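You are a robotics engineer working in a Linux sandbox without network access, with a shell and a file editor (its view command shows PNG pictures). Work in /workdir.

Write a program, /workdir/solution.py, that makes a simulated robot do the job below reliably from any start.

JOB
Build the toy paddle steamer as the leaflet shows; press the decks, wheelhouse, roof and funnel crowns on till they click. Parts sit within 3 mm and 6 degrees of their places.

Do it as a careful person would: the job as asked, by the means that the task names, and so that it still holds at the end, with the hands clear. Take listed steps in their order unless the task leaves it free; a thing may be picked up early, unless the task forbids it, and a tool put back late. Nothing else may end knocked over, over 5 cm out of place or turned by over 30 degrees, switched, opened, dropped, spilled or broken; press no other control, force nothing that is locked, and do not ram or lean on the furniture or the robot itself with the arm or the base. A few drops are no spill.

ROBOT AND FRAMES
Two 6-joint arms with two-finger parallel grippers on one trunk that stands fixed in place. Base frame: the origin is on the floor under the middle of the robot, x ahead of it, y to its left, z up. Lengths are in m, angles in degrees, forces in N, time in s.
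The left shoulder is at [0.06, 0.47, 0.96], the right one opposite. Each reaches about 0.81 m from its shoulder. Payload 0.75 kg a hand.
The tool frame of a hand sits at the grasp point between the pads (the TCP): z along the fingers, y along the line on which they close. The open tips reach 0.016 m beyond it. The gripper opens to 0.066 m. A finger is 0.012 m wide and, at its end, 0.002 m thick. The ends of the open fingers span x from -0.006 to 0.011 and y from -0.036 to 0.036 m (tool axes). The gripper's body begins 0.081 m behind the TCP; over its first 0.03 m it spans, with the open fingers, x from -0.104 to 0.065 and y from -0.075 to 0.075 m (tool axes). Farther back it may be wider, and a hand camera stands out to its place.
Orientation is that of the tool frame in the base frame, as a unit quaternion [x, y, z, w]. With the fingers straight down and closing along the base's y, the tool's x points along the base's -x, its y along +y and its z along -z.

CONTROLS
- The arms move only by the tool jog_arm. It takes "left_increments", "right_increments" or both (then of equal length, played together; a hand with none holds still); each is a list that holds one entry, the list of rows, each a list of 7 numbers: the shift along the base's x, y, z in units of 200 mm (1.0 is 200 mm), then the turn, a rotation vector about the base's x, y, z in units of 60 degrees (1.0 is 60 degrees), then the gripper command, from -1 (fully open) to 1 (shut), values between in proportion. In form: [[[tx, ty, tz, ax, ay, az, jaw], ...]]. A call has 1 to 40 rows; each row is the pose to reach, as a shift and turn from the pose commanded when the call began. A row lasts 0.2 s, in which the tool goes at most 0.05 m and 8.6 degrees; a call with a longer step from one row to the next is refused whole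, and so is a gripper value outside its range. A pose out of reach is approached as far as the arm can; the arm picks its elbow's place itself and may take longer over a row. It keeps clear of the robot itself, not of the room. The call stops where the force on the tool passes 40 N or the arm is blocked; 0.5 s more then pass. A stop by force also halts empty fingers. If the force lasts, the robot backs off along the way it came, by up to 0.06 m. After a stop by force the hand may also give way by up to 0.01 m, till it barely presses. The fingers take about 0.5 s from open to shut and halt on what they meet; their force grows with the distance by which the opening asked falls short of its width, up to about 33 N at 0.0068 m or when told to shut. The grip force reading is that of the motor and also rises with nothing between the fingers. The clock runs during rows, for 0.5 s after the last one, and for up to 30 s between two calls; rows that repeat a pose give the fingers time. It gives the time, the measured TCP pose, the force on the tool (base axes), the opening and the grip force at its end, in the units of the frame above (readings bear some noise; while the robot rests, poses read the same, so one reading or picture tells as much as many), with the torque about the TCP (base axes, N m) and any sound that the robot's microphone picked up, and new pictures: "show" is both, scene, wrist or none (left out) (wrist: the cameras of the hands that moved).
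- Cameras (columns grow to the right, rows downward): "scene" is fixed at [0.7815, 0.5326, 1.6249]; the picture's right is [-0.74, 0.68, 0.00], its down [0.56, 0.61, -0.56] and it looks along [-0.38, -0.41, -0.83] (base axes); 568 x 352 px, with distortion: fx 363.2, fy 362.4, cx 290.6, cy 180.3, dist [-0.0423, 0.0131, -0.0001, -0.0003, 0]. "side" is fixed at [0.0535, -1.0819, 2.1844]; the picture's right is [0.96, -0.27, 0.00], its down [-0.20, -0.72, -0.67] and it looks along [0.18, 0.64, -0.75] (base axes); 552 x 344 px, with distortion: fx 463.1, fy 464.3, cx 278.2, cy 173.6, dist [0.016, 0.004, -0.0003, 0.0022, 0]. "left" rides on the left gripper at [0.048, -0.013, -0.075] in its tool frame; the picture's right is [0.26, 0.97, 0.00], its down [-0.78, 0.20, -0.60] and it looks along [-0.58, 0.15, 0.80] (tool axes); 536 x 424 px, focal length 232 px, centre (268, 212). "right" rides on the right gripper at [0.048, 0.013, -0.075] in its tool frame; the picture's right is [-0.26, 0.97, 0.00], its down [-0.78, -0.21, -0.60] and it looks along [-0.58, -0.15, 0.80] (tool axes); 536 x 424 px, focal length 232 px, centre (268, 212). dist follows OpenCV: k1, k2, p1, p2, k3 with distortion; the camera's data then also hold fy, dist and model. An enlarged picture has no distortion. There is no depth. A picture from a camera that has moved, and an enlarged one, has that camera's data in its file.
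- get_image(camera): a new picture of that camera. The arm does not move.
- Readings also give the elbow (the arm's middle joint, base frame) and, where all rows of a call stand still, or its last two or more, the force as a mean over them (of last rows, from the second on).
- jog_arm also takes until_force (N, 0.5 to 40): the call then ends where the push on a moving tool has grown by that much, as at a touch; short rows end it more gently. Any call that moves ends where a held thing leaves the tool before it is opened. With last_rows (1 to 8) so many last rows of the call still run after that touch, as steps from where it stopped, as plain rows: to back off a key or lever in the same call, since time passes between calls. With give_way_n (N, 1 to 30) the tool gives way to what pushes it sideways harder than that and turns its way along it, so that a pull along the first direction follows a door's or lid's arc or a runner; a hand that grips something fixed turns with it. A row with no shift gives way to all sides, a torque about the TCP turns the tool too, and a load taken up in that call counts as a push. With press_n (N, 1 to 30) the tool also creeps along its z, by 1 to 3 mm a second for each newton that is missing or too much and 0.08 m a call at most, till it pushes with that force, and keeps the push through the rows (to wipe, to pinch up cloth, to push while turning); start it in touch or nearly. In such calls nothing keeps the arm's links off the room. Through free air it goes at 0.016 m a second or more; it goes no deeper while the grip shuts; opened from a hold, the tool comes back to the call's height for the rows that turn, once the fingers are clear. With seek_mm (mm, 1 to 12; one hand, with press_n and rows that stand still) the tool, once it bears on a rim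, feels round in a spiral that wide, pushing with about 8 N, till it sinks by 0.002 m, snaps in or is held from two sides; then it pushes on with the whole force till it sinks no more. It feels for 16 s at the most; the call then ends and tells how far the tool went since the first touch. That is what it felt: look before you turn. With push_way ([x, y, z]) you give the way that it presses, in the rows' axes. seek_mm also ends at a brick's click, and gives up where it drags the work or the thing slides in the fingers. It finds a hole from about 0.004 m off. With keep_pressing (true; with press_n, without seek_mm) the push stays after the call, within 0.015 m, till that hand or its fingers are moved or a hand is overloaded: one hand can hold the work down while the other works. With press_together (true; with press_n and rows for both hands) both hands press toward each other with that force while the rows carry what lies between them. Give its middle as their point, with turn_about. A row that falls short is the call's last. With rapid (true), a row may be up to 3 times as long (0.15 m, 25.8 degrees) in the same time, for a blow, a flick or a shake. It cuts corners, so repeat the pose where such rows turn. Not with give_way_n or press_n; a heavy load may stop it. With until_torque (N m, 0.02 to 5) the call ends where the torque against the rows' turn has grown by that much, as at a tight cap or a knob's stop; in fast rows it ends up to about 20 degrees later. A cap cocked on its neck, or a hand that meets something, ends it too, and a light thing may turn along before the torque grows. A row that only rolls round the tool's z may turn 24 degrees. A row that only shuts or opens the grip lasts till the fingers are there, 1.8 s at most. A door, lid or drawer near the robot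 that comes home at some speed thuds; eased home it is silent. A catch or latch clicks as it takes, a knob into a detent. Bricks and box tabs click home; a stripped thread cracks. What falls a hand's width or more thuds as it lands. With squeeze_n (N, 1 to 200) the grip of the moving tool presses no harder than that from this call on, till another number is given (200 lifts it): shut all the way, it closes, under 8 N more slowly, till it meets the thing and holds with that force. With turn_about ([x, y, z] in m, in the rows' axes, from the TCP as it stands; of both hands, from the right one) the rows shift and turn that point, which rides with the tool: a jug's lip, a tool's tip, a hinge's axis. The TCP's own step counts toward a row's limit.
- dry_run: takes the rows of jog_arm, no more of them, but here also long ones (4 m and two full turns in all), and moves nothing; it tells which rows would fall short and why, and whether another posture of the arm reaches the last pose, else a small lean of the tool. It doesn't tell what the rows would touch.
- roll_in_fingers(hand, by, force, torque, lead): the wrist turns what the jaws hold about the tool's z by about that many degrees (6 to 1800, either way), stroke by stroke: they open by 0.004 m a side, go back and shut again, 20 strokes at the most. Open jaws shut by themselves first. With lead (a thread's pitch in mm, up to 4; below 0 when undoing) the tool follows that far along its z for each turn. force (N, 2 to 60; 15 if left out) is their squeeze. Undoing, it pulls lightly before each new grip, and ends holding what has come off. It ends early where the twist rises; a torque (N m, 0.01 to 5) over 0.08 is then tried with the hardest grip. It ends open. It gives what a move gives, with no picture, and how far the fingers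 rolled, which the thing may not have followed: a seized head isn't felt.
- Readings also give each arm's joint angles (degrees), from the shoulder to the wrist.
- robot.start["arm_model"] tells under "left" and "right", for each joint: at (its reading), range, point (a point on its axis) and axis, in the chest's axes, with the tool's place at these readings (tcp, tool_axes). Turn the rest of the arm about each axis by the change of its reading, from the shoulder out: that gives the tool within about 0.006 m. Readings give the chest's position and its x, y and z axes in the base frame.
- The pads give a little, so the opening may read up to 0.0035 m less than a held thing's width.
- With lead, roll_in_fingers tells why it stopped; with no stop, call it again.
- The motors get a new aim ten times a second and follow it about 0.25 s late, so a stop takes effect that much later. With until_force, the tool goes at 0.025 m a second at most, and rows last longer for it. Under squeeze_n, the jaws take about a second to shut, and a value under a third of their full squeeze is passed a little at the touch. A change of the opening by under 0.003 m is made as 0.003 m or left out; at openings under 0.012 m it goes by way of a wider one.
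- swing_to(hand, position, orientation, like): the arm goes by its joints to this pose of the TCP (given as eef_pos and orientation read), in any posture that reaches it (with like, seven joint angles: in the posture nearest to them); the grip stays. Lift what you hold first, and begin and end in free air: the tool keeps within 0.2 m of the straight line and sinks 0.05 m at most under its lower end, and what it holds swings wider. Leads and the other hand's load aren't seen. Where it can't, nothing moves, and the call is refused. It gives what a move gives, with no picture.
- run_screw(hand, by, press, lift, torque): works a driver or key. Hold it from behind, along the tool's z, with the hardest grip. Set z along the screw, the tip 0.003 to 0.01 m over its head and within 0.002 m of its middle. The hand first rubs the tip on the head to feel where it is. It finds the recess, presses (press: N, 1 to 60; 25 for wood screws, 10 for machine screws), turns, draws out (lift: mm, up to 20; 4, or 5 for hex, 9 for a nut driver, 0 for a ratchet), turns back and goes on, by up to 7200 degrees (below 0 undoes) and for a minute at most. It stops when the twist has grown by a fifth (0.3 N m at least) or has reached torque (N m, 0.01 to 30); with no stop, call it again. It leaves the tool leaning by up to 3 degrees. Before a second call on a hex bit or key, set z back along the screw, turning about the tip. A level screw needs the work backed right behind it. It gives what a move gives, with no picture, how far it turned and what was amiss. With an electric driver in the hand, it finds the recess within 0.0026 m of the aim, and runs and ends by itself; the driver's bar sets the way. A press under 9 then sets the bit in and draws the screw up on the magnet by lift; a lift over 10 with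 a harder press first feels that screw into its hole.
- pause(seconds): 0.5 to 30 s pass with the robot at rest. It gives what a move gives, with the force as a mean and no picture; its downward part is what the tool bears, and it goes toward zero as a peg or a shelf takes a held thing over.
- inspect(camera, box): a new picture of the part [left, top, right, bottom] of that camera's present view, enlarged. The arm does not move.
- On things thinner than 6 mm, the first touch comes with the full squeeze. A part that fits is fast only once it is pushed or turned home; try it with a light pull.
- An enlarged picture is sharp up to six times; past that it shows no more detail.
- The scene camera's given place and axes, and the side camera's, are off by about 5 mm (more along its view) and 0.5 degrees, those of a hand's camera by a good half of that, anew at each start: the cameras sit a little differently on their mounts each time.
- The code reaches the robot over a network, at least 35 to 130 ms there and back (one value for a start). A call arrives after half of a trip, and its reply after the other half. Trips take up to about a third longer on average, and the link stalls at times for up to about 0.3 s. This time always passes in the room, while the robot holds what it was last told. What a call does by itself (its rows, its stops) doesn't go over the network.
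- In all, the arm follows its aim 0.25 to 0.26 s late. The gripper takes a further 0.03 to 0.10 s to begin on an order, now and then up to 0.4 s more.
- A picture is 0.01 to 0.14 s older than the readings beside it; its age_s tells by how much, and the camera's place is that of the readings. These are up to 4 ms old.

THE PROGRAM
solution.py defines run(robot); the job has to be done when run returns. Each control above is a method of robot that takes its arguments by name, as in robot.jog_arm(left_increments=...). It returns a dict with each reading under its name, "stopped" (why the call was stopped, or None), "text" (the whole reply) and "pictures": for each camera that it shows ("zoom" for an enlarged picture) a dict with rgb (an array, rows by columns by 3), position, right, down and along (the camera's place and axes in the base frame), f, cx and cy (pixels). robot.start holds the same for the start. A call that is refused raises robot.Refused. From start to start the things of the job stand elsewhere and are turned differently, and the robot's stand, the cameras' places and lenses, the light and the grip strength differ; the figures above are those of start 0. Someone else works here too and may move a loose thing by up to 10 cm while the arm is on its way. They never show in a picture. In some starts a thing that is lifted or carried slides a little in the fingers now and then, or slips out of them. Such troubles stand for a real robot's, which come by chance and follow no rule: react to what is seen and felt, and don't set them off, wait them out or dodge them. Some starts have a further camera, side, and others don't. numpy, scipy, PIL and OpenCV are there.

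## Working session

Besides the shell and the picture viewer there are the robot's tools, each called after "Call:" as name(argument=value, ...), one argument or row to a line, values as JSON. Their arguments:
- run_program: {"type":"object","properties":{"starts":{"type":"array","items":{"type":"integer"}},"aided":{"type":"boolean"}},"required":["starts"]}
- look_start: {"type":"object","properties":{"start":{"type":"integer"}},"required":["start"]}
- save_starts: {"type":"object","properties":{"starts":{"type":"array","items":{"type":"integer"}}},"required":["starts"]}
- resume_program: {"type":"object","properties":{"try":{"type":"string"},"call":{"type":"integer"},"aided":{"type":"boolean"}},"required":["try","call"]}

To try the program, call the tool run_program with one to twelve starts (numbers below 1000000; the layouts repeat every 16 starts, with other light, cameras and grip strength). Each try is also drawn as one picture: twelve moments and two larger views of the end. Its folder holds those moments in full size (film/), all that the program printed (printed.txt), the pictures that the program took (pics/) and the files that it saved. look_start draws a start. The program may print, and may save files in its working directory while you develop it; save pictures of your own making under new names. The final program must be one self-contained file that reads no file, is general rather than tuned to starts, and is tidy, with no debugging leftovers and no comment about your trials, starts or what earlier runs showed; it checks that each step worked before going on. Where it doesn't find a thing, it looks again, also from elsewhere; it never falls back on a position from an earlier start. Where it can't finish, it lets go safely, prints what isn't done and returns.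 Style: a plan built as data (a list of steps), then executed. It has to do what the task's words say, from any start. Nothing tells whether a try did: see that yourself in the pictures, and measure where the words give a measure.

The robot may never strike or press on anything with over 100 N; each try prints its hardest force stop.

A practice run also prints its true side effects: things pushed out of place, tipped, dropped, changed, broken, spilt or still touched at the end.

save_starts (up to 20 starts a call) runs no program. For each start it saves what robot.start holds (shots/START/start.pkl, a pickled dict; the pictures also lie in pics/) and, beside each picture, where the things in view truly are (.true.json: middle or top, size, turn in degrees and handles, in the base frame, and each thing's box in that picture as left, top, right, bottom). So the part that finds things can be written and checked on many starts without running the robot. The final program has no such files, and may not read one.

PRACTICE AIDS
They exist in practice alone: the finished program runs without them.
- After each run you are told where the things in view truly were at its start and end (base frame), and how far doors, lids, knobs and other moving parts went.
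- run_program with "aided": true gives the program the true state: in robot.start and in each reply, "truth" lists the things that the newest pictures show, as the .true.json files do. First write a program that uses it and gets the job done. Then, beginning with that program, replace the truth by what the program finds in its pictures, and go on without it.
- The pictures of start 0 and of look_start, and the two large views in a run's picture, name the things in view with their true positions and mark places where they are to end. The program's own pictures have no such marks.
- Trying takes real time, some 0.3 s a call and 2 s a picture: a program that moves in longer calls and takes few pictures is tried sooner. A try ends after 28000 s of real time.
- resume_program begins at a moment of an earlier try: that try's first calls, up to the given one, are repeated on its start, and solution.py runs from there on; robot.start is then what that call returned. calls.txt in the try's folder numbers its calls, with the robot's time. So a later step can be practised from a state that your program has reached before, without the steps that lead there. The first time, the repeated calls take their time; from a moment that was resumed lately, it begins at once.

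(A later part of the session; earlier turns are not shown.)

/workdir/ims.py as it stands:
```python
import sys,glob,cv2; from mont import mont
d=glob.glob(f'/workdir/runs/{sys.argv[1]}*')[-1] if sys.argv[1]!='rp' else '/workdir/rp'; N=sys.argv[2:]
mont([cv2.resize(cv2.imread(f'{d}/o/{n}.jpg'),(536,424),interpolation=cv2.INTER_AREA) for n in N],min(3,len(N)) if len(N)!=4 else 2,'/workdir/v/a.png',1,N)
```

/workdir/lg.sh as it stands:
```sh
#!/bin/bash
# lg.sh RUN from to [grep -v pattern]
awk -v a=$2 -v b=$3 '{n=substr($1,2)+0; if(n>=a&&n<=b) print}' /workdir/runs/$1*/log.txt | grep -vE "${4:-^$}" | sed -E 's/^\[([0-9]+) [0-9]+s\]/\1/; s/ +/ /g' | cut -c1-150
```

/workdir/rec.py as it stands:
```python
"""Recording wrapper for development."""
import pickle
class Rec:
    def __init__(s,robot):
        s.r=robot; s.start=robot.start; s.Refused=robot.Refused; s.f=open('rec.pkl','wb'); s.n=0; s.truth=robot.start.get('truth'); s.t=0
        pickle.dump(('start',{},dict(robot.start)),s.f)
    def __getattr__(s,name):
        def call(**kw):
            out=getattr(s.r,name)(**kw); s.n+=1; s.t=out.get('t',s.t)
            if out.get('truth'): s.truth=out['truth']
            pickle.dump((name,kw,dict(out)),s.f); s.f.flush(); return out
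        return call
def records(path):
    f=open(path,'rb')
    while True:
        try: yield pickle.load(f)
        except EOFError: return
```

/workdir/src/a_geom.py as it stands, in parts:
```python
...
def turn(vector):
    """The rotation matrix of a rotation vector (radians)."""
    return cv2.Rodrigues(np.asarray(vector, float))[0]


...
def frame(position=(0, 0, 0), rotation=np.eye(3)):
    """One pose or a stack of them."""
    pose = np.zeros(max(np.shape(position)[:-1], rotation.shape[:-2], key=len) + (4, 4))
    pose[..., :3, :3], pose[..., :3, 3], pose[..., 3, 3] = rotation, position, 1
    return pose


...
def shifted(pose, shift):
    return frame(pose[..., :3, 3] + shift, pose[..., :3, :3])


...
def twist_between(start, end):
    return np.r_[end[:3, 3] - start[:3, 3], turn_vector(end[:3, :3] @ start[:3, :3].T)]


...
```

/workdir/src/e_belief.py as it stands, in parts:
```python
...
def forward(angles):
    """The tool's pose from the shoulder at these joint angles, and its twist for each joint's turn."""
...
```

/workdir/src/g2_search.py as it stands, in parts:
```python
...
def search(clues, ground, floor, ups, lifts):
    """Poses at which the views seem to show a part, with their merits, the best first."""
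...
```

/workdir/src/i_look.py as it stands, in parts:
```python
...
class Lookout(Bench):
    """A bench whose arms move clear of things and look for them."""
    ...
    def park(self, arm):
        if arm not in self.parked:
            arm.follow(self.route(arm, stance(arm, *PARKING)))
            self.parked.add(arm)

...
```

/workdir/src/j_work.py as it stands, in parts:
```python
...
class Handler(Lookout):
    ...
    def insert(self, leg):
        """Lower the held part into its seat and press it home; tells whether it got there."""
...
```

View /workdir/runs/033_start32/film.png

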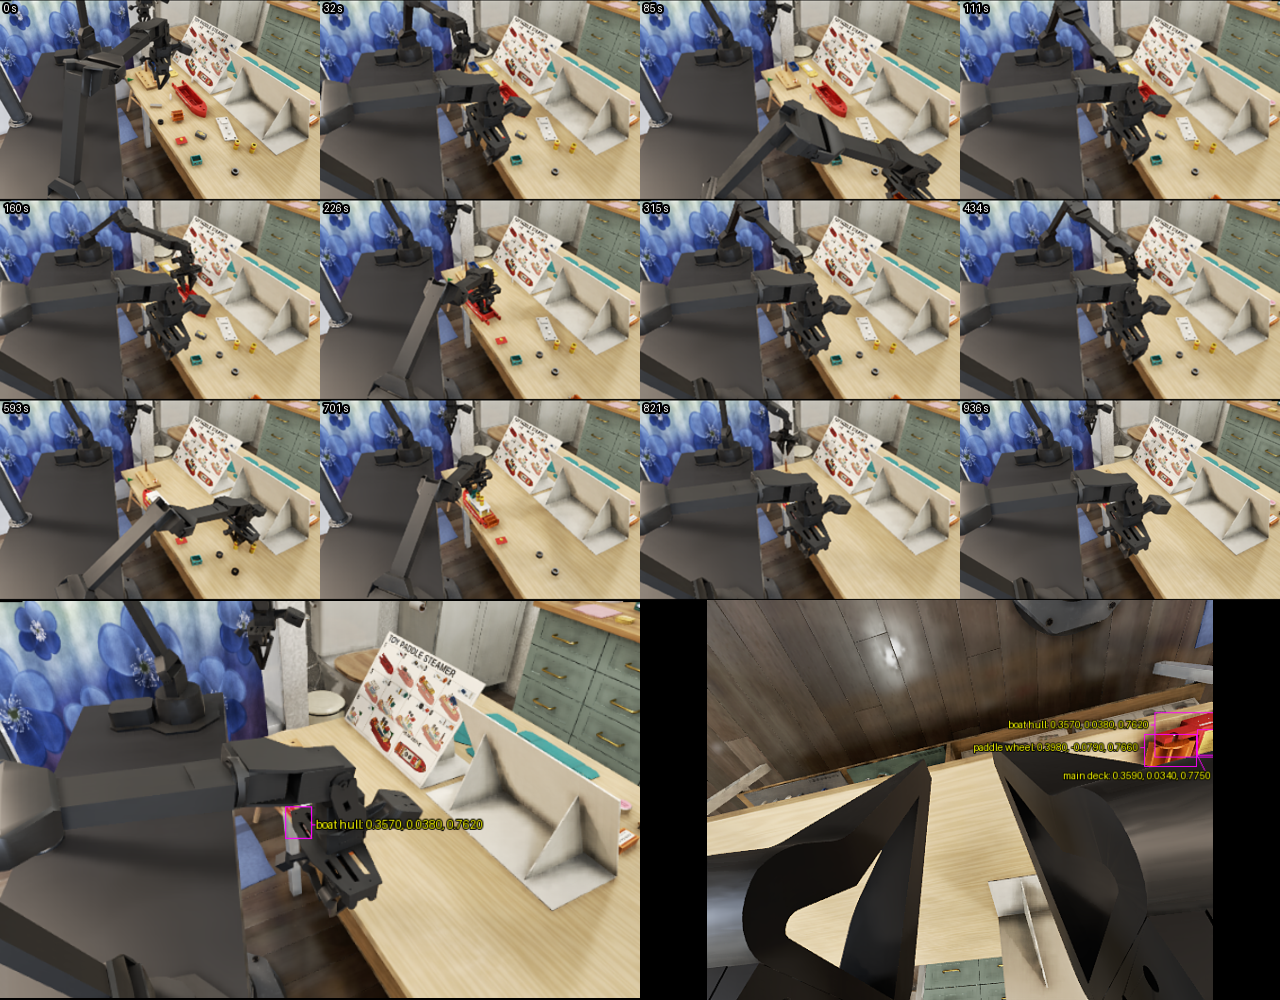

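```bash
cd /workdir && ./lg.sh 033_start33 708 720; echo; ./lg.sh 033_start39 690 716 approach; echo; ./lg.sh 033_start41 196 232 approach; grep -h "PLACED mast" runs/033*/log.txt
```

```text
708 approach 8 0.7 [ 0.6 -0.2 27. ] 
709 approach 8 0 [ 0.6 -0.2 27. ] 
710 approach 8 0 [ 0.6 -0.2 27. ] 
711 approach 8 0 [ 0.6 -0.2 27. ] 
712 approach 0 2 [ 0.6 -0.2 35.2] 
713 approach 0 0.7 [-1.2 -0.2 35.4] 
714 approach 0 0 [-1.2 0.2 37.3] 
715 approach 0 0 [-2.3 -0. 37.4] 
716 approach 0 0 [-4.6 0.3 37.3] 
717 look crown 0.84 d0.4/0.1
718 grip 0.0 26.0
719 MISHAP the fingers did not close on the crown

693 look mast 0.94 d0.1/0.1
694 grip 10.6 11.6
696 look mast 0.72 d1.0/0.4
696 inhand [-0.1 0.9 -1.5 -0.4 0.2 -0.1]
698 look hull 0.66 d1.5/0.1; mast 0.73 d0.4/0.5
700 look hull 0.68 d0.4/0.1; mast 0.73 d0.3/0.2
702 look hull 0.70 d0.3/0.0; mast 0.70 d0.2/0.2
704 mouth [ 0.1 -0.1 16.3]
705 down 12.2 [-0.6 0.3 13.2] F [0.5, -0.3, -0.2] 
706 down 8.1 [-0.4 0.6 8.6] F [0.3, -1.1, 1.1] 
707 down 4.1 [-0.7 0.2 5. ] F [-2.1, 1.3, 0.7] 
708 down 0.0 [-0.5 -0.7 1.9] F [-0.3, -0.4, 5.8] 
709 push 8 [-0.5 -0.7 1.9] F [-0.7, -1.4, 5.5] 
710 push 15 [-0.5 -0.8 1.8] F [0.7, -0.9, 13.7] 
711 push 22 [-0.7 -0.8 1.8] F [0.1, -0.8, 18.1] 
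712 push 29 [-0.9 -0.7 1.6] F [0.0, -1.2, 22.9] 
713 push 3 [-0.9 -0.4 1.7] F [0.1, -0.2, 4.7] 
716 JUMP hull 0.70>0.62
716 look hull 0.70 d2.0/0.2; mast 0.81 d3.0/0.5
716 PLACED mast mast q 0.81 [-1.2 0.3 2.5] [-0.2 -0.5 -0. ]
716 MISHAP the mast is not in its seat

197 look main deck 0.76 d0.3/0.1
202 look main deck 0.69 d0.1/0.0
203 grip 32.0 33.4
205 look main deck 0.70 d0.3/0.1
205 inhand [-0.1 0.1 -0.5 -0.1 -0. 0.1]
207 look hull 0.75 d0.4/0.1; main deck 0.75 d0.0/0.1
209 look main deck 0.75 d0.0/0.1
211 look hull 0.75 d0.4/0.2; main deck 0.77 d0.0/0.0
213 look hull 0.76 d0.5/0.1; main deck 0.76 d0.0/0.0
216 mouth [0.4 0.3 9.4]
217 down 6.2 [ 0.4 -0.1 7.8] F [-1.3, 1.4, 2.5] 
218 down 3.1 [0.3 0.2 6.3] F [-0.4, 0.0, 4.1] 
219 push 8 [0. 0.2 4.5] F [3.1, -2.6, 6.9] 
220 down 0.0 [-0. 0.2 4.6] F [-2.4, 4.3, 5.7] 
221 push 8 [-0. 0.3 4.5] F [2.7, -1.7, 8.3] 
222 push 13 [0. 0.4 4.6] F [1.4, -2.3, 12.8] 
223 push 8 [-0. 0.3 4.6] F [2.3, -2.5, 9.7] 
224 push 15 [-0.1 0.2 4.8] F [2.0, -4.0, 14.4] 
225 push 22 [-0. 0.1 5. ] F [2.8, -4.8, 19.8] 
226 push 29 [-0.1 -0.3 4.9] F [2.1, -2.8, 26.1] 
227 push 35 [-0.1 -0.4 5. ] F [4.5, -5.7, 35.0] 
228 MISHAP stopped in row 3 (left hand): the force on the tool passed its limit at 41 N (the readings are from after the stop); the commanded pose is 
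230 look main deck 0.77 d0.4/1.7
230 inhand [ 0.4 0.1 -0.5 -0. 1.8 0.1]
[739 858s] PLACED mast mast q 0.83 [-0.9  0.2  2. ] [-0.6 -0.1 -0. ]
[824 935s] PLACED mast mast q 0.58 [-0.1  0.2  1.3] [ 0.1  0.1 -0.1]
[747 883s] PLACED mast mast q 0.56 [-0.6  0.3  0.7] [-0.  -0.1 -0.1]
[716 788s] PLACED mast mast q 0.81 [-1.2  0.3  2.5] [-0.2 -0.5 -0. ]
[745 826s] PLACED mast mast q 0.82 [-1.1  0.5  2. ] [-0.2 -0.5  0. ]
[779 870s] PLACED mast mast q 0.82 [-0.3  0.5  1.3] [-0.1 -0.2  0.1]
[767 858s] PLACED mast mast q 0.77 [-0.9 -0.7  2.3] [ 0.5 -0.1  0.1]
[799 888s] PLACED mast mast q 0.75 [-1.2 -0.9  2.5] [ 0.7 -0.1  0.1]
[832 921s] PLACED mast mast q 0.79 [0.1 0.5 2.3] [0.  0.5 0. ]
[866 960s] PLACED mast mast q 0.70 [ 0.1 -0.2  2.1] [0.2 0.6 0. ]
```

```bash
cd /workdir && grep -E "flag" runs/033_start41/log.txt | cut -c1-170; python ims.py 033_start41 319 333 767 799 832 899; cp v/a.png v/b.png
```

```text
[66 42s] adopt flag 0 least 0.45 [0.42 0.35 0.3  0.43 0.21] [0.425 0.323 0.741] [0. 0. 1.]
[66 42s] adopt flag 0 least 0.45 [0.33 0.28 0.36 0.36 0.17] [0.425 0.322 0.739] [0. 0. 1.]
[66 42s] adopt flag 0 least 0.45 [0.33 0.48 0.21 0.36 0.21] [0.423 0.32  0.744] [ 0.11 -0.03  0.99]
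[66 42s] adopt flag 0 least 0.45 [0.32 0.34 0.21 0.24 0.16] [0.425 0.322 0.751] [0. 0. 1.]
[66 42s] adopt flag 0 least 0.45 [0.76 0.33 0.26 0.5  0.6 ] [0.418 0.314 0.745] [-0.7  -0.69  0.17]
[316 324s] LEG flag -> table left cost 25.7 tilt 54/40 skew 5 pinch [-17.  -0.  10.] spare [10. 16.] [0.42 0.34] [0.47 0.33] real 385
[319 342s]   look flag 0.38 d3.6/0.8
[319 342s] MISHAP the flag is not where it was
[331 354s] adopt flag 0 least 0.55 [0.31 0.36] [0.426 0.322 0.738] [0. 0. 1.]
[331 354s] adopt flag 0 least 0.61 [0.44 0.45] [0.426 0.322 0.737] [0. 0. 1.]
[331 354s] adopt flag 0 least 0.62 [0.53 0.22] [0.423 0.318 0.744] [ 0.15 -0.07  0.99]
[331 354s] adopt flag 0 least 0.67 [0.25 0.23] [0.425 0.321 0.74 ] [0. 0. 1.]
[331 354s] adopt flag 0 least 0.67 [0.32 0.12] [0.415 0.317 0.76 ] [0. 0. 1.]
[331 354s] adopt flag 0 least 0.68 [0.41 0.14] [0.415 0.316 0.76 ] [0. 0. 1.]
[331 354s] adopt flag 0 least 0.69 [0.31 0.14] [0.416 0.318 0.756] [0. 0. 1.]
[331 354s] adopt flag 0 least 0.75 [0.3  0.13] [0.416 0.318 0.759] [0. 0. 1.]
[331 354s] adopt flag 0 least 0.45 [0.39 0.57] [0.431 0.321 0.748] [-0.86 -0.39 -0.31]
[331 354s] LEG flag -> table left cost 29.6 tilt 33/45 skew 5 pinch [-21.   0.   8.] spare [16. 16.] [0.42 0.31] [0.47 0.33] real 411
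[333 361s]   look flag 0.09 d0.9/2.3
[333 361s] MISHAP the flag is not where it was
[345 368s] adopt flag 0 least 0.45 [0.37 0.25 0.33] [0.425 0.321 0.741] [0. 0. 1.]
[345 368s] adopt flag 0 least 0.48 [0.39 0.33 0.26] [0.426 0.321 0.739] [0. 0. 1.]
[345 368s] adopt flag 0 least 0.48 [0.48 0.18 0.17] [0.421 0.318 0.75 ] [ 0.08 -0.09  0.99]
[345 368s] adopt flag 0 least 0.49 [0.29 0.18 0.19] [0.419 0.317 0.756] [0. 0. 1.]
[345 368s] adopt flag 0 least 0.53 [0.28 0.39 0.2 ] [0.426 0.321 0.738] [0. 0. 1.]
[345 368s] adopt flag 0 least 0.59 [0.29 0.24 0.23] [0.417 0.317 0.761] [0. 0. 1.]
[345 368s] adopt flag 0 least 0.62 [0.28 0.17 0.12] [0.417 0.316 0.761] [0. 0. 1.]
[345 368s] adopt flag 0 least 0.45 [0.43 0.57 0.28] [0.436 0.313 0.753] [-0.81 -0.55 -0.21]
[345 368s] adopt flag 0 least 0.45 [0.54 0.32 0.16] [0.425 0.313 0.758] [-0.9  -0.44 -0.06]
[345 368s] adopt flag 0 least 0.45 [0.62 0.64] [0.419 0.315 0.743] [ 0.01 -0.9   0.44]
```

View /workdir/v/b.png

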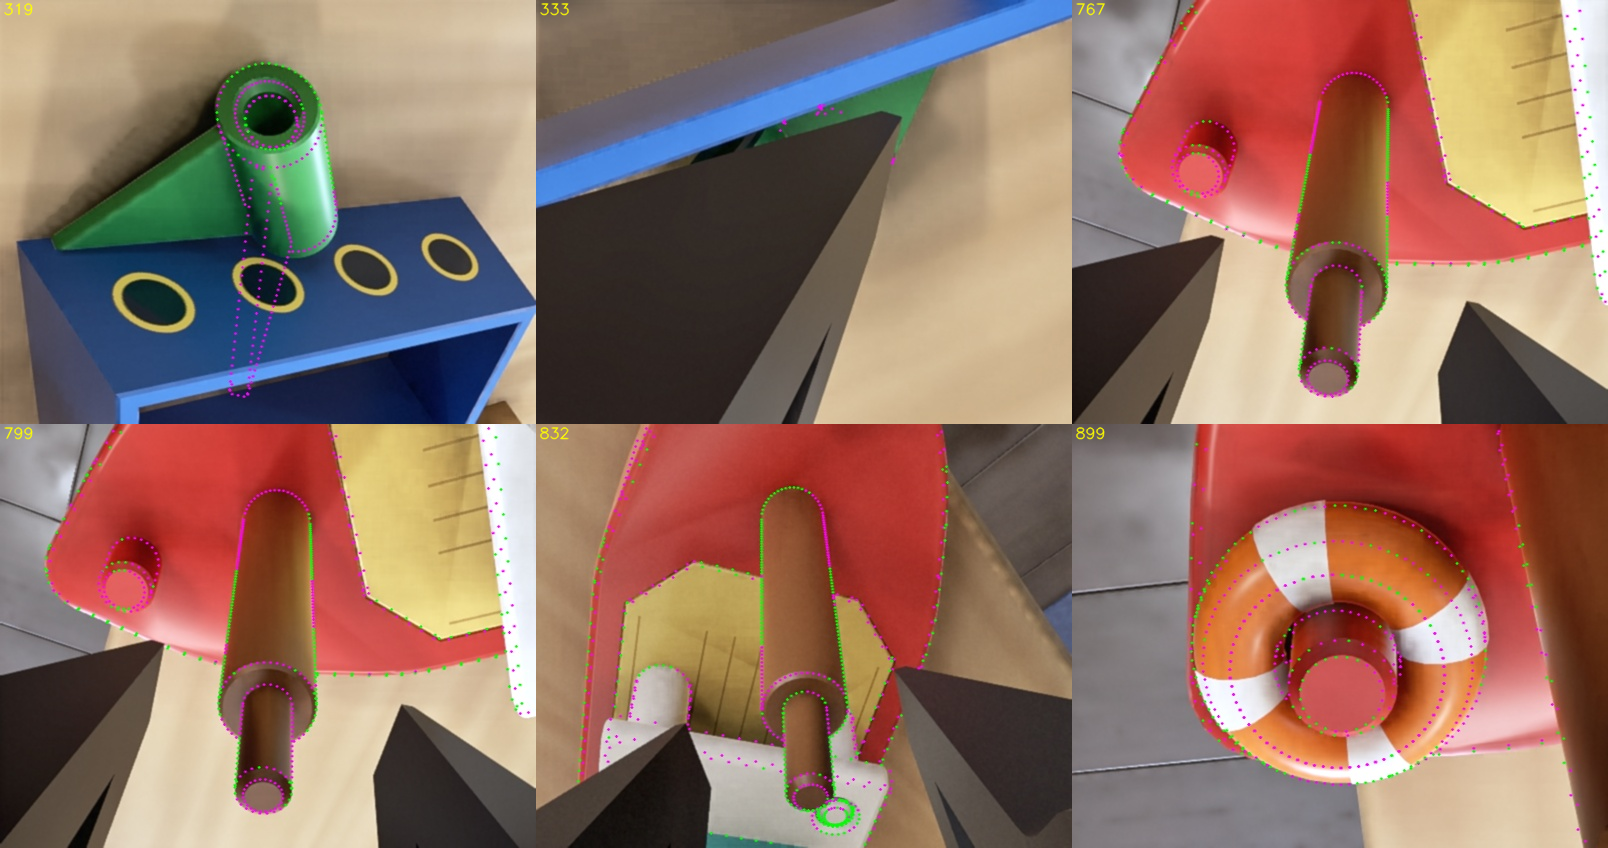

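```bash
cd /workdir && cat > tx.py <<'E'
import sys,glob; from rec import records
N=[int(a) for a in sys.argv[2:]]
for i,(n,kw,r) in enumerate(records(glob.glob(f'runs/{sys.argv[1]}*')[-1]+'/rec.pkl')):
    if i in N: print(i,n,' | '.join(l for l in r['text'].split('\n') if not l.startswith('chest') and any(k.split('_')[0] in l[:8] for k in kw) or not l.startswith(('left','right','chest'))))
    if i>max(N): break
E
python tx.py 033_start33 705 707 709; grep "LEG crown" runs/033_start33/log.txt | cut -c1-150
python - <<'E'
import glob,re,collections
for f in sorted(glob.glob('runs/033*/log.txt')):
    out=[];print(f)
    for l in open(f):
        if 'LEG' in l: out.append(l.split('LEG ')[1].split(' ->')[0][:5]+':')
        m=re.search(r'push (\d+) \[([^\]]*)\]',l)
        if m and int(m[1])>=15: out[-1]+=' %s=%s%s'%(m[1],m[2].split()[2],'*'*('snap' in l))
    print(' | '.join(o for o in out if '=' in o))
E
```

```text
705 jog_arm t: 810.4 | right_eef_pos: [0.2202, -0.4652, 0.7969] | right_orientation: [0.92, 0.382, -0.08, 0.026] | right_contact_force: [1.3, -0.6, 0.8] | right_moment: [0.01, 0.06, 0.05] | right_opening: 0.042 | right_grasp_force: 0.0 | right_joint angles: [8.1, -1.5, 0.0, 154.6, -8.8, 35.3, 150.5] | right_elbow: [0.111, -0.463, 1.2609] | right hand out of reach, approached as far as the arm can: row 1 (row 1: the arm would meet the robot's body; short by 0.003 m and 0.0 degrees) | right joints allow a turn about the tool's z of: [0.0, 0.0]
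707 jog_arm t: 811.2 | right_eef_pos: [0.2202, -0.4652, 0.7969] | right_orientation: [0.92, 0.382, -0.08, 0.026] | right_contact_force: [-0.1, -0.1, 1.0] | right_moment: [0.05, 0.04, 0.02] | right_opening: 0.042 | right_grasp_force: 0.0 | right_joint angles: [8.1, -1.5, 0.0, 154.6, -8.8, 35.3, 150.5] | right_elbow: [0.111, -0.463, 1.2609] | right hand out of reach, approached as far as the arm can: row 1 (row 1: the arm would meet the robot's body; short by 0.006 m and 0.0 degrees) | right joints allow a turn about the tool's z of: [0.0, 0.0]
709 jog_arm t: 812.8 | right_eef_pos: [0.2202, -0.4652, 0.7969] | right_orientation: [0.92, 0.382, -0.08, 0.026] | right_contact_force: [-0.4, 0.6, 1.6] | right_moment: [0.02, 0.04, 0.07] | right_opening: 0.042 | right_grasp_force: 0.0 | right_joint angles: [8.1, -1.5, 0.0, 154.6, -8.8, 35.3, 150.5] | right_elbow: [0.111, -0.463, 1.2609] | right hand out of reach, approached as far as the arm can: row 1 (row 1: the arm would meet the robot's body; short by 0.005 m and 0.0 degrees) | right joints allow a turn about the tool's z of: [0.0, 0.0]
[666 758s] LEG crown -> aft crown right cost 5.6 tilt 5/5 skew 0 pinch [-0.  0.  5.] spare [16. 16.] [ 0.29 -0.11] [ 0.41 -0.09] real 847
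[698 798s] LEG crown -> forward crown right cost 6.4 tilt 10/10 skew 0 pinch [-0. -0.  5.] spare [16. 16.] [ 0.22 -0.47] [ 0.39 -0.07] real 900
[731 832s] LEG crown -> forward crown right cost 7.1 tilt 5/5 skew 0 pinch [0. 0. 5.] spare [16. 16.] [ 0.23 -0.47] [ 0.39 -0.07] real 925
runs/033_start32/log.txt
motor: 15=0.6 | main : 15=0.8 22=0.7 29=-0.1* | saloo: 15=-0.3 | pilla: 15=-0.4 | pilla: 15=-0.1 | pilla: 15=-0.3 | pilla: 15=0.1 | upper: 15=1.3 22=0.9 29=-0.4* | funne: 15=-0.2 | funne: 15=-0.2 | wheel: 15=0.6 22=0.3 29=-0.6* | crown: 15=0.8 22=-0.5* | crown: 15=0.5 22=-0.8* | roof: 15=-0.5 22=-1.5* | mast: 15=2.2 22=2.2 29=2.1
runs/033_start33/log.txt
pilla: 15=0.1 | motor: 15=0.7 | main : 15=0.9 22=0.1* | saloo: 15=-0.3 | pilla: 15=-0.2 | pilla: 15=-0.7 | pilla: 15=0.4 | pilla: 15=0.2 | upper: 15=1.1 22=1.2 29=0.2* | funne: 15=0.4 | funne: 15=0.2 | wheel: 15=1.1 22=0.9 29=0.2* | crown: 15=1.1 22=1. 29=0.9 35=-0.5* | crown: 15=0.7 22=0.4 29=-0.6* | roof: 15=1. 22=0.9 29=-0.2* | mast: 15=1.6 22=1.5
runs/033_start35/log.txt
motor: 15=0.9 | main : 15=1.7 22=1.2 29=-0.2* | saloo: 15=-0.3 | pilla: 15=-0. | pilla: 15=0.7 | pilla: 15=0.2 | pilla: 15=0.3 | upper: 15=1.9 22=1.6 29=1.* | funne: 15=0.3 | funne: 15=0.2 | wheel: 15=1.1 22=0.1* | crown: 15=1.3 22=0.7* | crown: 15=0.9 22=0.1* | roof: 15=1. 22=0.9 29=-0.3* | mast: 15=1.8 22=1.8
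runs/033_start39/log.txt
motor: 15=0.9 | main : 15=1. 22=1. 29=0.1* | saloo: 15=-0. | pilla: 15=-0.1 | pilla: 15=0.1 | pilla: 15=-0.4 | pilla: 15=0.5 | upper: 15=1.8 22=1.6 29=0.5* | funne: 15=0.3 | funne: 15=0.9 | wheel: 15=0.8 22=0.8 29=-0.3* | crown: 15=0.6 22=0.5 29=0.4 35=-7.3* | crown: 15=1.3 22=0.2* | roof: 15=0.1 22=0.1 29=-0. 35=-1.* | mast: 15=1.8 22=1.8 29=1.6 | mast: 15=1.2 | mast: 15=2.6 22=2.5 29=2.1
runs/033_start41/log.txt
motor: 15=0.5 | main : 15=4.8 22=5. 29=4.9 35=5. | main : 15=1.7 22=1.5 29=0.5* | saloo: 15=-0.1 | pilla: 15=0.2 | pilla: 15=-0. | pilla: 15=-0.2 | pilla: 15=0.3 | upper: 15=1.6 22=1.7 29=0.8* | funne: 15=0.6 | funne: 15=0.6 | wheel: 15=1.1 22=1. 29=-0.2* | crown: 15=1.7 22=1.6 29=-0.3* | crown: 15=1.3 22=1.2 29=-0.1* | roof: 15=0.2 22=0.4 29=-0.2* | mast: 15=2.6 22=2. 29=1.9 | mast: 15=2.7 22=2.6 29=2.3 | mast: 15=1.3 22=1.4 | mast: 15=0.8
```

```bash
cd /workdir && grep -B6 -A3 "push 35" runs/033_start39/log.txt | head -12 | cut -c1-120; python - <<'E'
from rec import records
import glob,numpy as np
for f in sorted(glob.glob('runs/033*/rec.pkl')):
    G={'left':[],'right':[]}
    for n,kw,r in records(f):
        for h in G:
            if h+'_increments' in kw and kw[h+'_increments'][0][-1][6]==1 and r[h+'_opening']>.009: G[h].append(r[h+'_grasp_force'])
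    print(f,[np.percentile(g,[5,50,95]) for g in G.values()])
E
cat > solution.py <<'E'
import sys; sys.path.insert(0,'/workdir')
from x2 import *
def run(robot):
    b=Lookout(robot); b.park(b.arms[0]); arm=b.arms[1]; b.park(arm); O=shifted(forward(arm.command)[0],SHOULDERS['right']); first=1
    def row(T): t=twist_between(O,T); return [*t[:3]/.2,*t[3:]/(60*DEG),0]
    for y in(-.62,-.47,-.33,-.2,0,.1):
      for z in(.75,.85):
        out=[]
        for yaw in(0,60,90,150):
            lo,hi=.12,.32
            for k in range(5):
                x=(lo+hi)/2; R=turn(Z*yaw*DEG*(1 if y>-.5 else -1))@turn(Y*math.pi)
                r=robot.dry_run(right_increments=[np.array([row(frame((.32,y,.9),R)),row(frame((.32,y,z),R)),row(frame((x,y,z),R))]).tolist()])
                if first<4: print(r['text'][:400]); first+=1
                if 'short by' in r['text']: lo=x; why='B' if 'body' in r['text'] else 'o'
                else: hi=x
            out.append('%.3f%s'%(hi,why if lo>.12 else ' '))
        print(y,z,*out)
E
```

```text
[609 672s]   down 3.1 [-0.3  0.3  2.9] F [0.7, 0.7, 1.5] 
[610 673s]   down 0.0 [-0.1 -0.3  0.9] F [0.2, -0.2, 2.9] 
[611 675s]   push 8 [-0.2  0.   0.6] F [1.5, 1.3, 8.5] 
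[612 676s]   push 15 [-0.6  0.9  0.6] F [1.3, 2.3, 11.3] 
[613 677s]   push 22 [-0.8  1.2  0.5] F [2.6, 2.8, 17.0] 
[614 678s]   push 29 [-0.8  1.3  0.4] F [4.1, 4.7, 21.7] 
[615 679s]   push 35 [-3.3  4.2 -7.3] F [3.7, 4.4, 21.4] {'heard': 'snap'}
[616 680s]   push 3 [-4.1  4.5 -8.1] F [1.1, 2.2, 4.0] 
[619 683s] JUMP hull 0.59>0.18
[619 683s]   look hull 0.59 d3.9/1.5; crown 0.83 d0.2/1.4
--
[673 739s]   down 0.0 [ 0.4 -1.6  3.6] F [-0.3, 0.3, 6.1] 
runs/033_start32/rec.pkl [array([32.5, 33. , 33.5]), array([32.545, 33.   , 33.4  ])]
runs/033_start33/rec.pkl [array([32.6, 33. , 33.5]), array([32.6, 33. , 33.5])]
runs/033_start35/rec.pkl [array([32.495, 33.   , 33.5  ]), array([32.5, 33. , 33.4])]
runs/033_start39/rec.pkl [array([32.5, 33. , 33.5]), array([32.515, 33.   , 33.5  ])]
runs/033_start41/rec.pkl [array([32.6, 33. , 33.6]), array([32.58, 33.  , 33.5 ])]
```

Call:
run_program(
  starts=[33],
)

```text
start 33: the program ran to its end; ended at 17 s after 242 calls; force stops 0; side effects: none; picture: runs/034_start33/film.png
truly, at the start (base frame, m): boat hull middle [0.476, -0.125, 0.765], turned -100.0 degrees; ballast bar middle [0.374, -0.049, 0.748], turned -48.0 degrees; clockwork motor middle [0.318, 0.03, 0.751], turned 87.0 degrees; paddle wheel middle [0.369, -0.126, 0.765], turned -79.0 degrees; deck pillar middle [0.351, -0.051, 0.761], turned -43.0 degrees; deck pillar middle [0.356, 0.303, 0.761], turned -118.0 degrees; deck pillar middle [0.536, 0.265, 0.761], turned -122.0 degrees; deck pillar middle [0.371, 0.055, 0.761], turned -163.0 degrees; boat funnel middle [0.552, -0.094, 0.763], turned -173.0 degrees; boat funnel middle [0.324, -0.476, 0.763], turned 19.0 degrees; boat saloon middle [0.505, 0.191, 0.754], turned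 -104.0 degrees; boat mast middle [0.442, 0.245, 0.792], turned -100.0 degrees; boat flag middle [0.611, 0.2, 0.758], turned 121.0 degrees; life ring middle [0.421, 0.117, 0.77], turned -100.0 degrees; main deck middle [0.566, 0.148, 0.75], turned -100.0 degrees; funnel crown middle [0.221, -0.464, 0.748], turned -136.0 degrees
truly, at the end (base frame, m): boat hull middle [0.476, -0.125, 0.765], turned -100.0 degrees; ballast bar middle [0.374, -0.049, 0.748], turned -48.0 degrees; clockwork motor middle [0.318, 0.03, 0.751], turned 87.0 degrees; paddle wheel middle [0.369, -0.126, 0.765], turned -79.0 degrees; deck pillar middle [0.351, -0.051, 0.761], turned -43.0 degrees; deck pillar middle [0.356, 0.303, 0.761], turned -118.0 degrees; deck pillar middle [0.536, 0.265, 0.761], turned -122.0 degrees; deck pillar middle [0.371, 0.055, 0.761], turned -163.0 degrees; boat funnel middle [0.552, -0.094, 0.763], turned -173.0 degrees; boat funnel middle [0.324, -0.476, 0.763], turned 19.0 degrees; boat saloon middle [0.505, 0.191, 0.754], turned -104.0 degrees; boat mast middle [0.442, 0.245, 0.792], turned -100.0 degrees; boat flag middle [0.611, 0.2, 0.758], turned 121.0 degrees; life ring middle [0.421, 0.117, 0.77], turned -100.0 degrees; main deck middle [0.566, 0.148, 0.75], turned -100.0 degrees; funnel crown middle [0.221, -0.464, 0.748], turned -136.0 degrees
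right hand would fall short: row 3 (row 3: the arm would meet the robot's body; short by 0.019 m and 0.0 degrees; no clear posture reaches the last pose from here; it does with the tool turned by [0.0, 15.0, 0.0] degrees about the base axes)
every row is in reach
every row is in reach
-0.62 0.75 0.239B 0.201B 0.245B 0.232B
-0.62 0.85 0.189B 0.151B 0.126  0.201B
-0.47 0.75 0.245B 0.251B 0.251B 0.276B
-0.47 0.85 0.189B 0.220B 0.226B 0.214B
-0.33 0.75 0.245B 0.251B 0.251B 0.232B
-0.33 0.85 0.189B 0.214B 0.214B 0.195B
-0.2 0.75 0.245B 0.251B 0.251B 0.232B
-0.2 0.85 0.189B 0.214B 0.214B 0.195B
0 0.75 0.245B 0.251B 0.251B 0.232B
0 0.85 0.189B 0.214B 0.214B 0.195B
0.1 0.75 0.320o 0.320o 0.320o 0.320o
0.1 0.85 0.320o 0.320o 0.320o 0.320o
```

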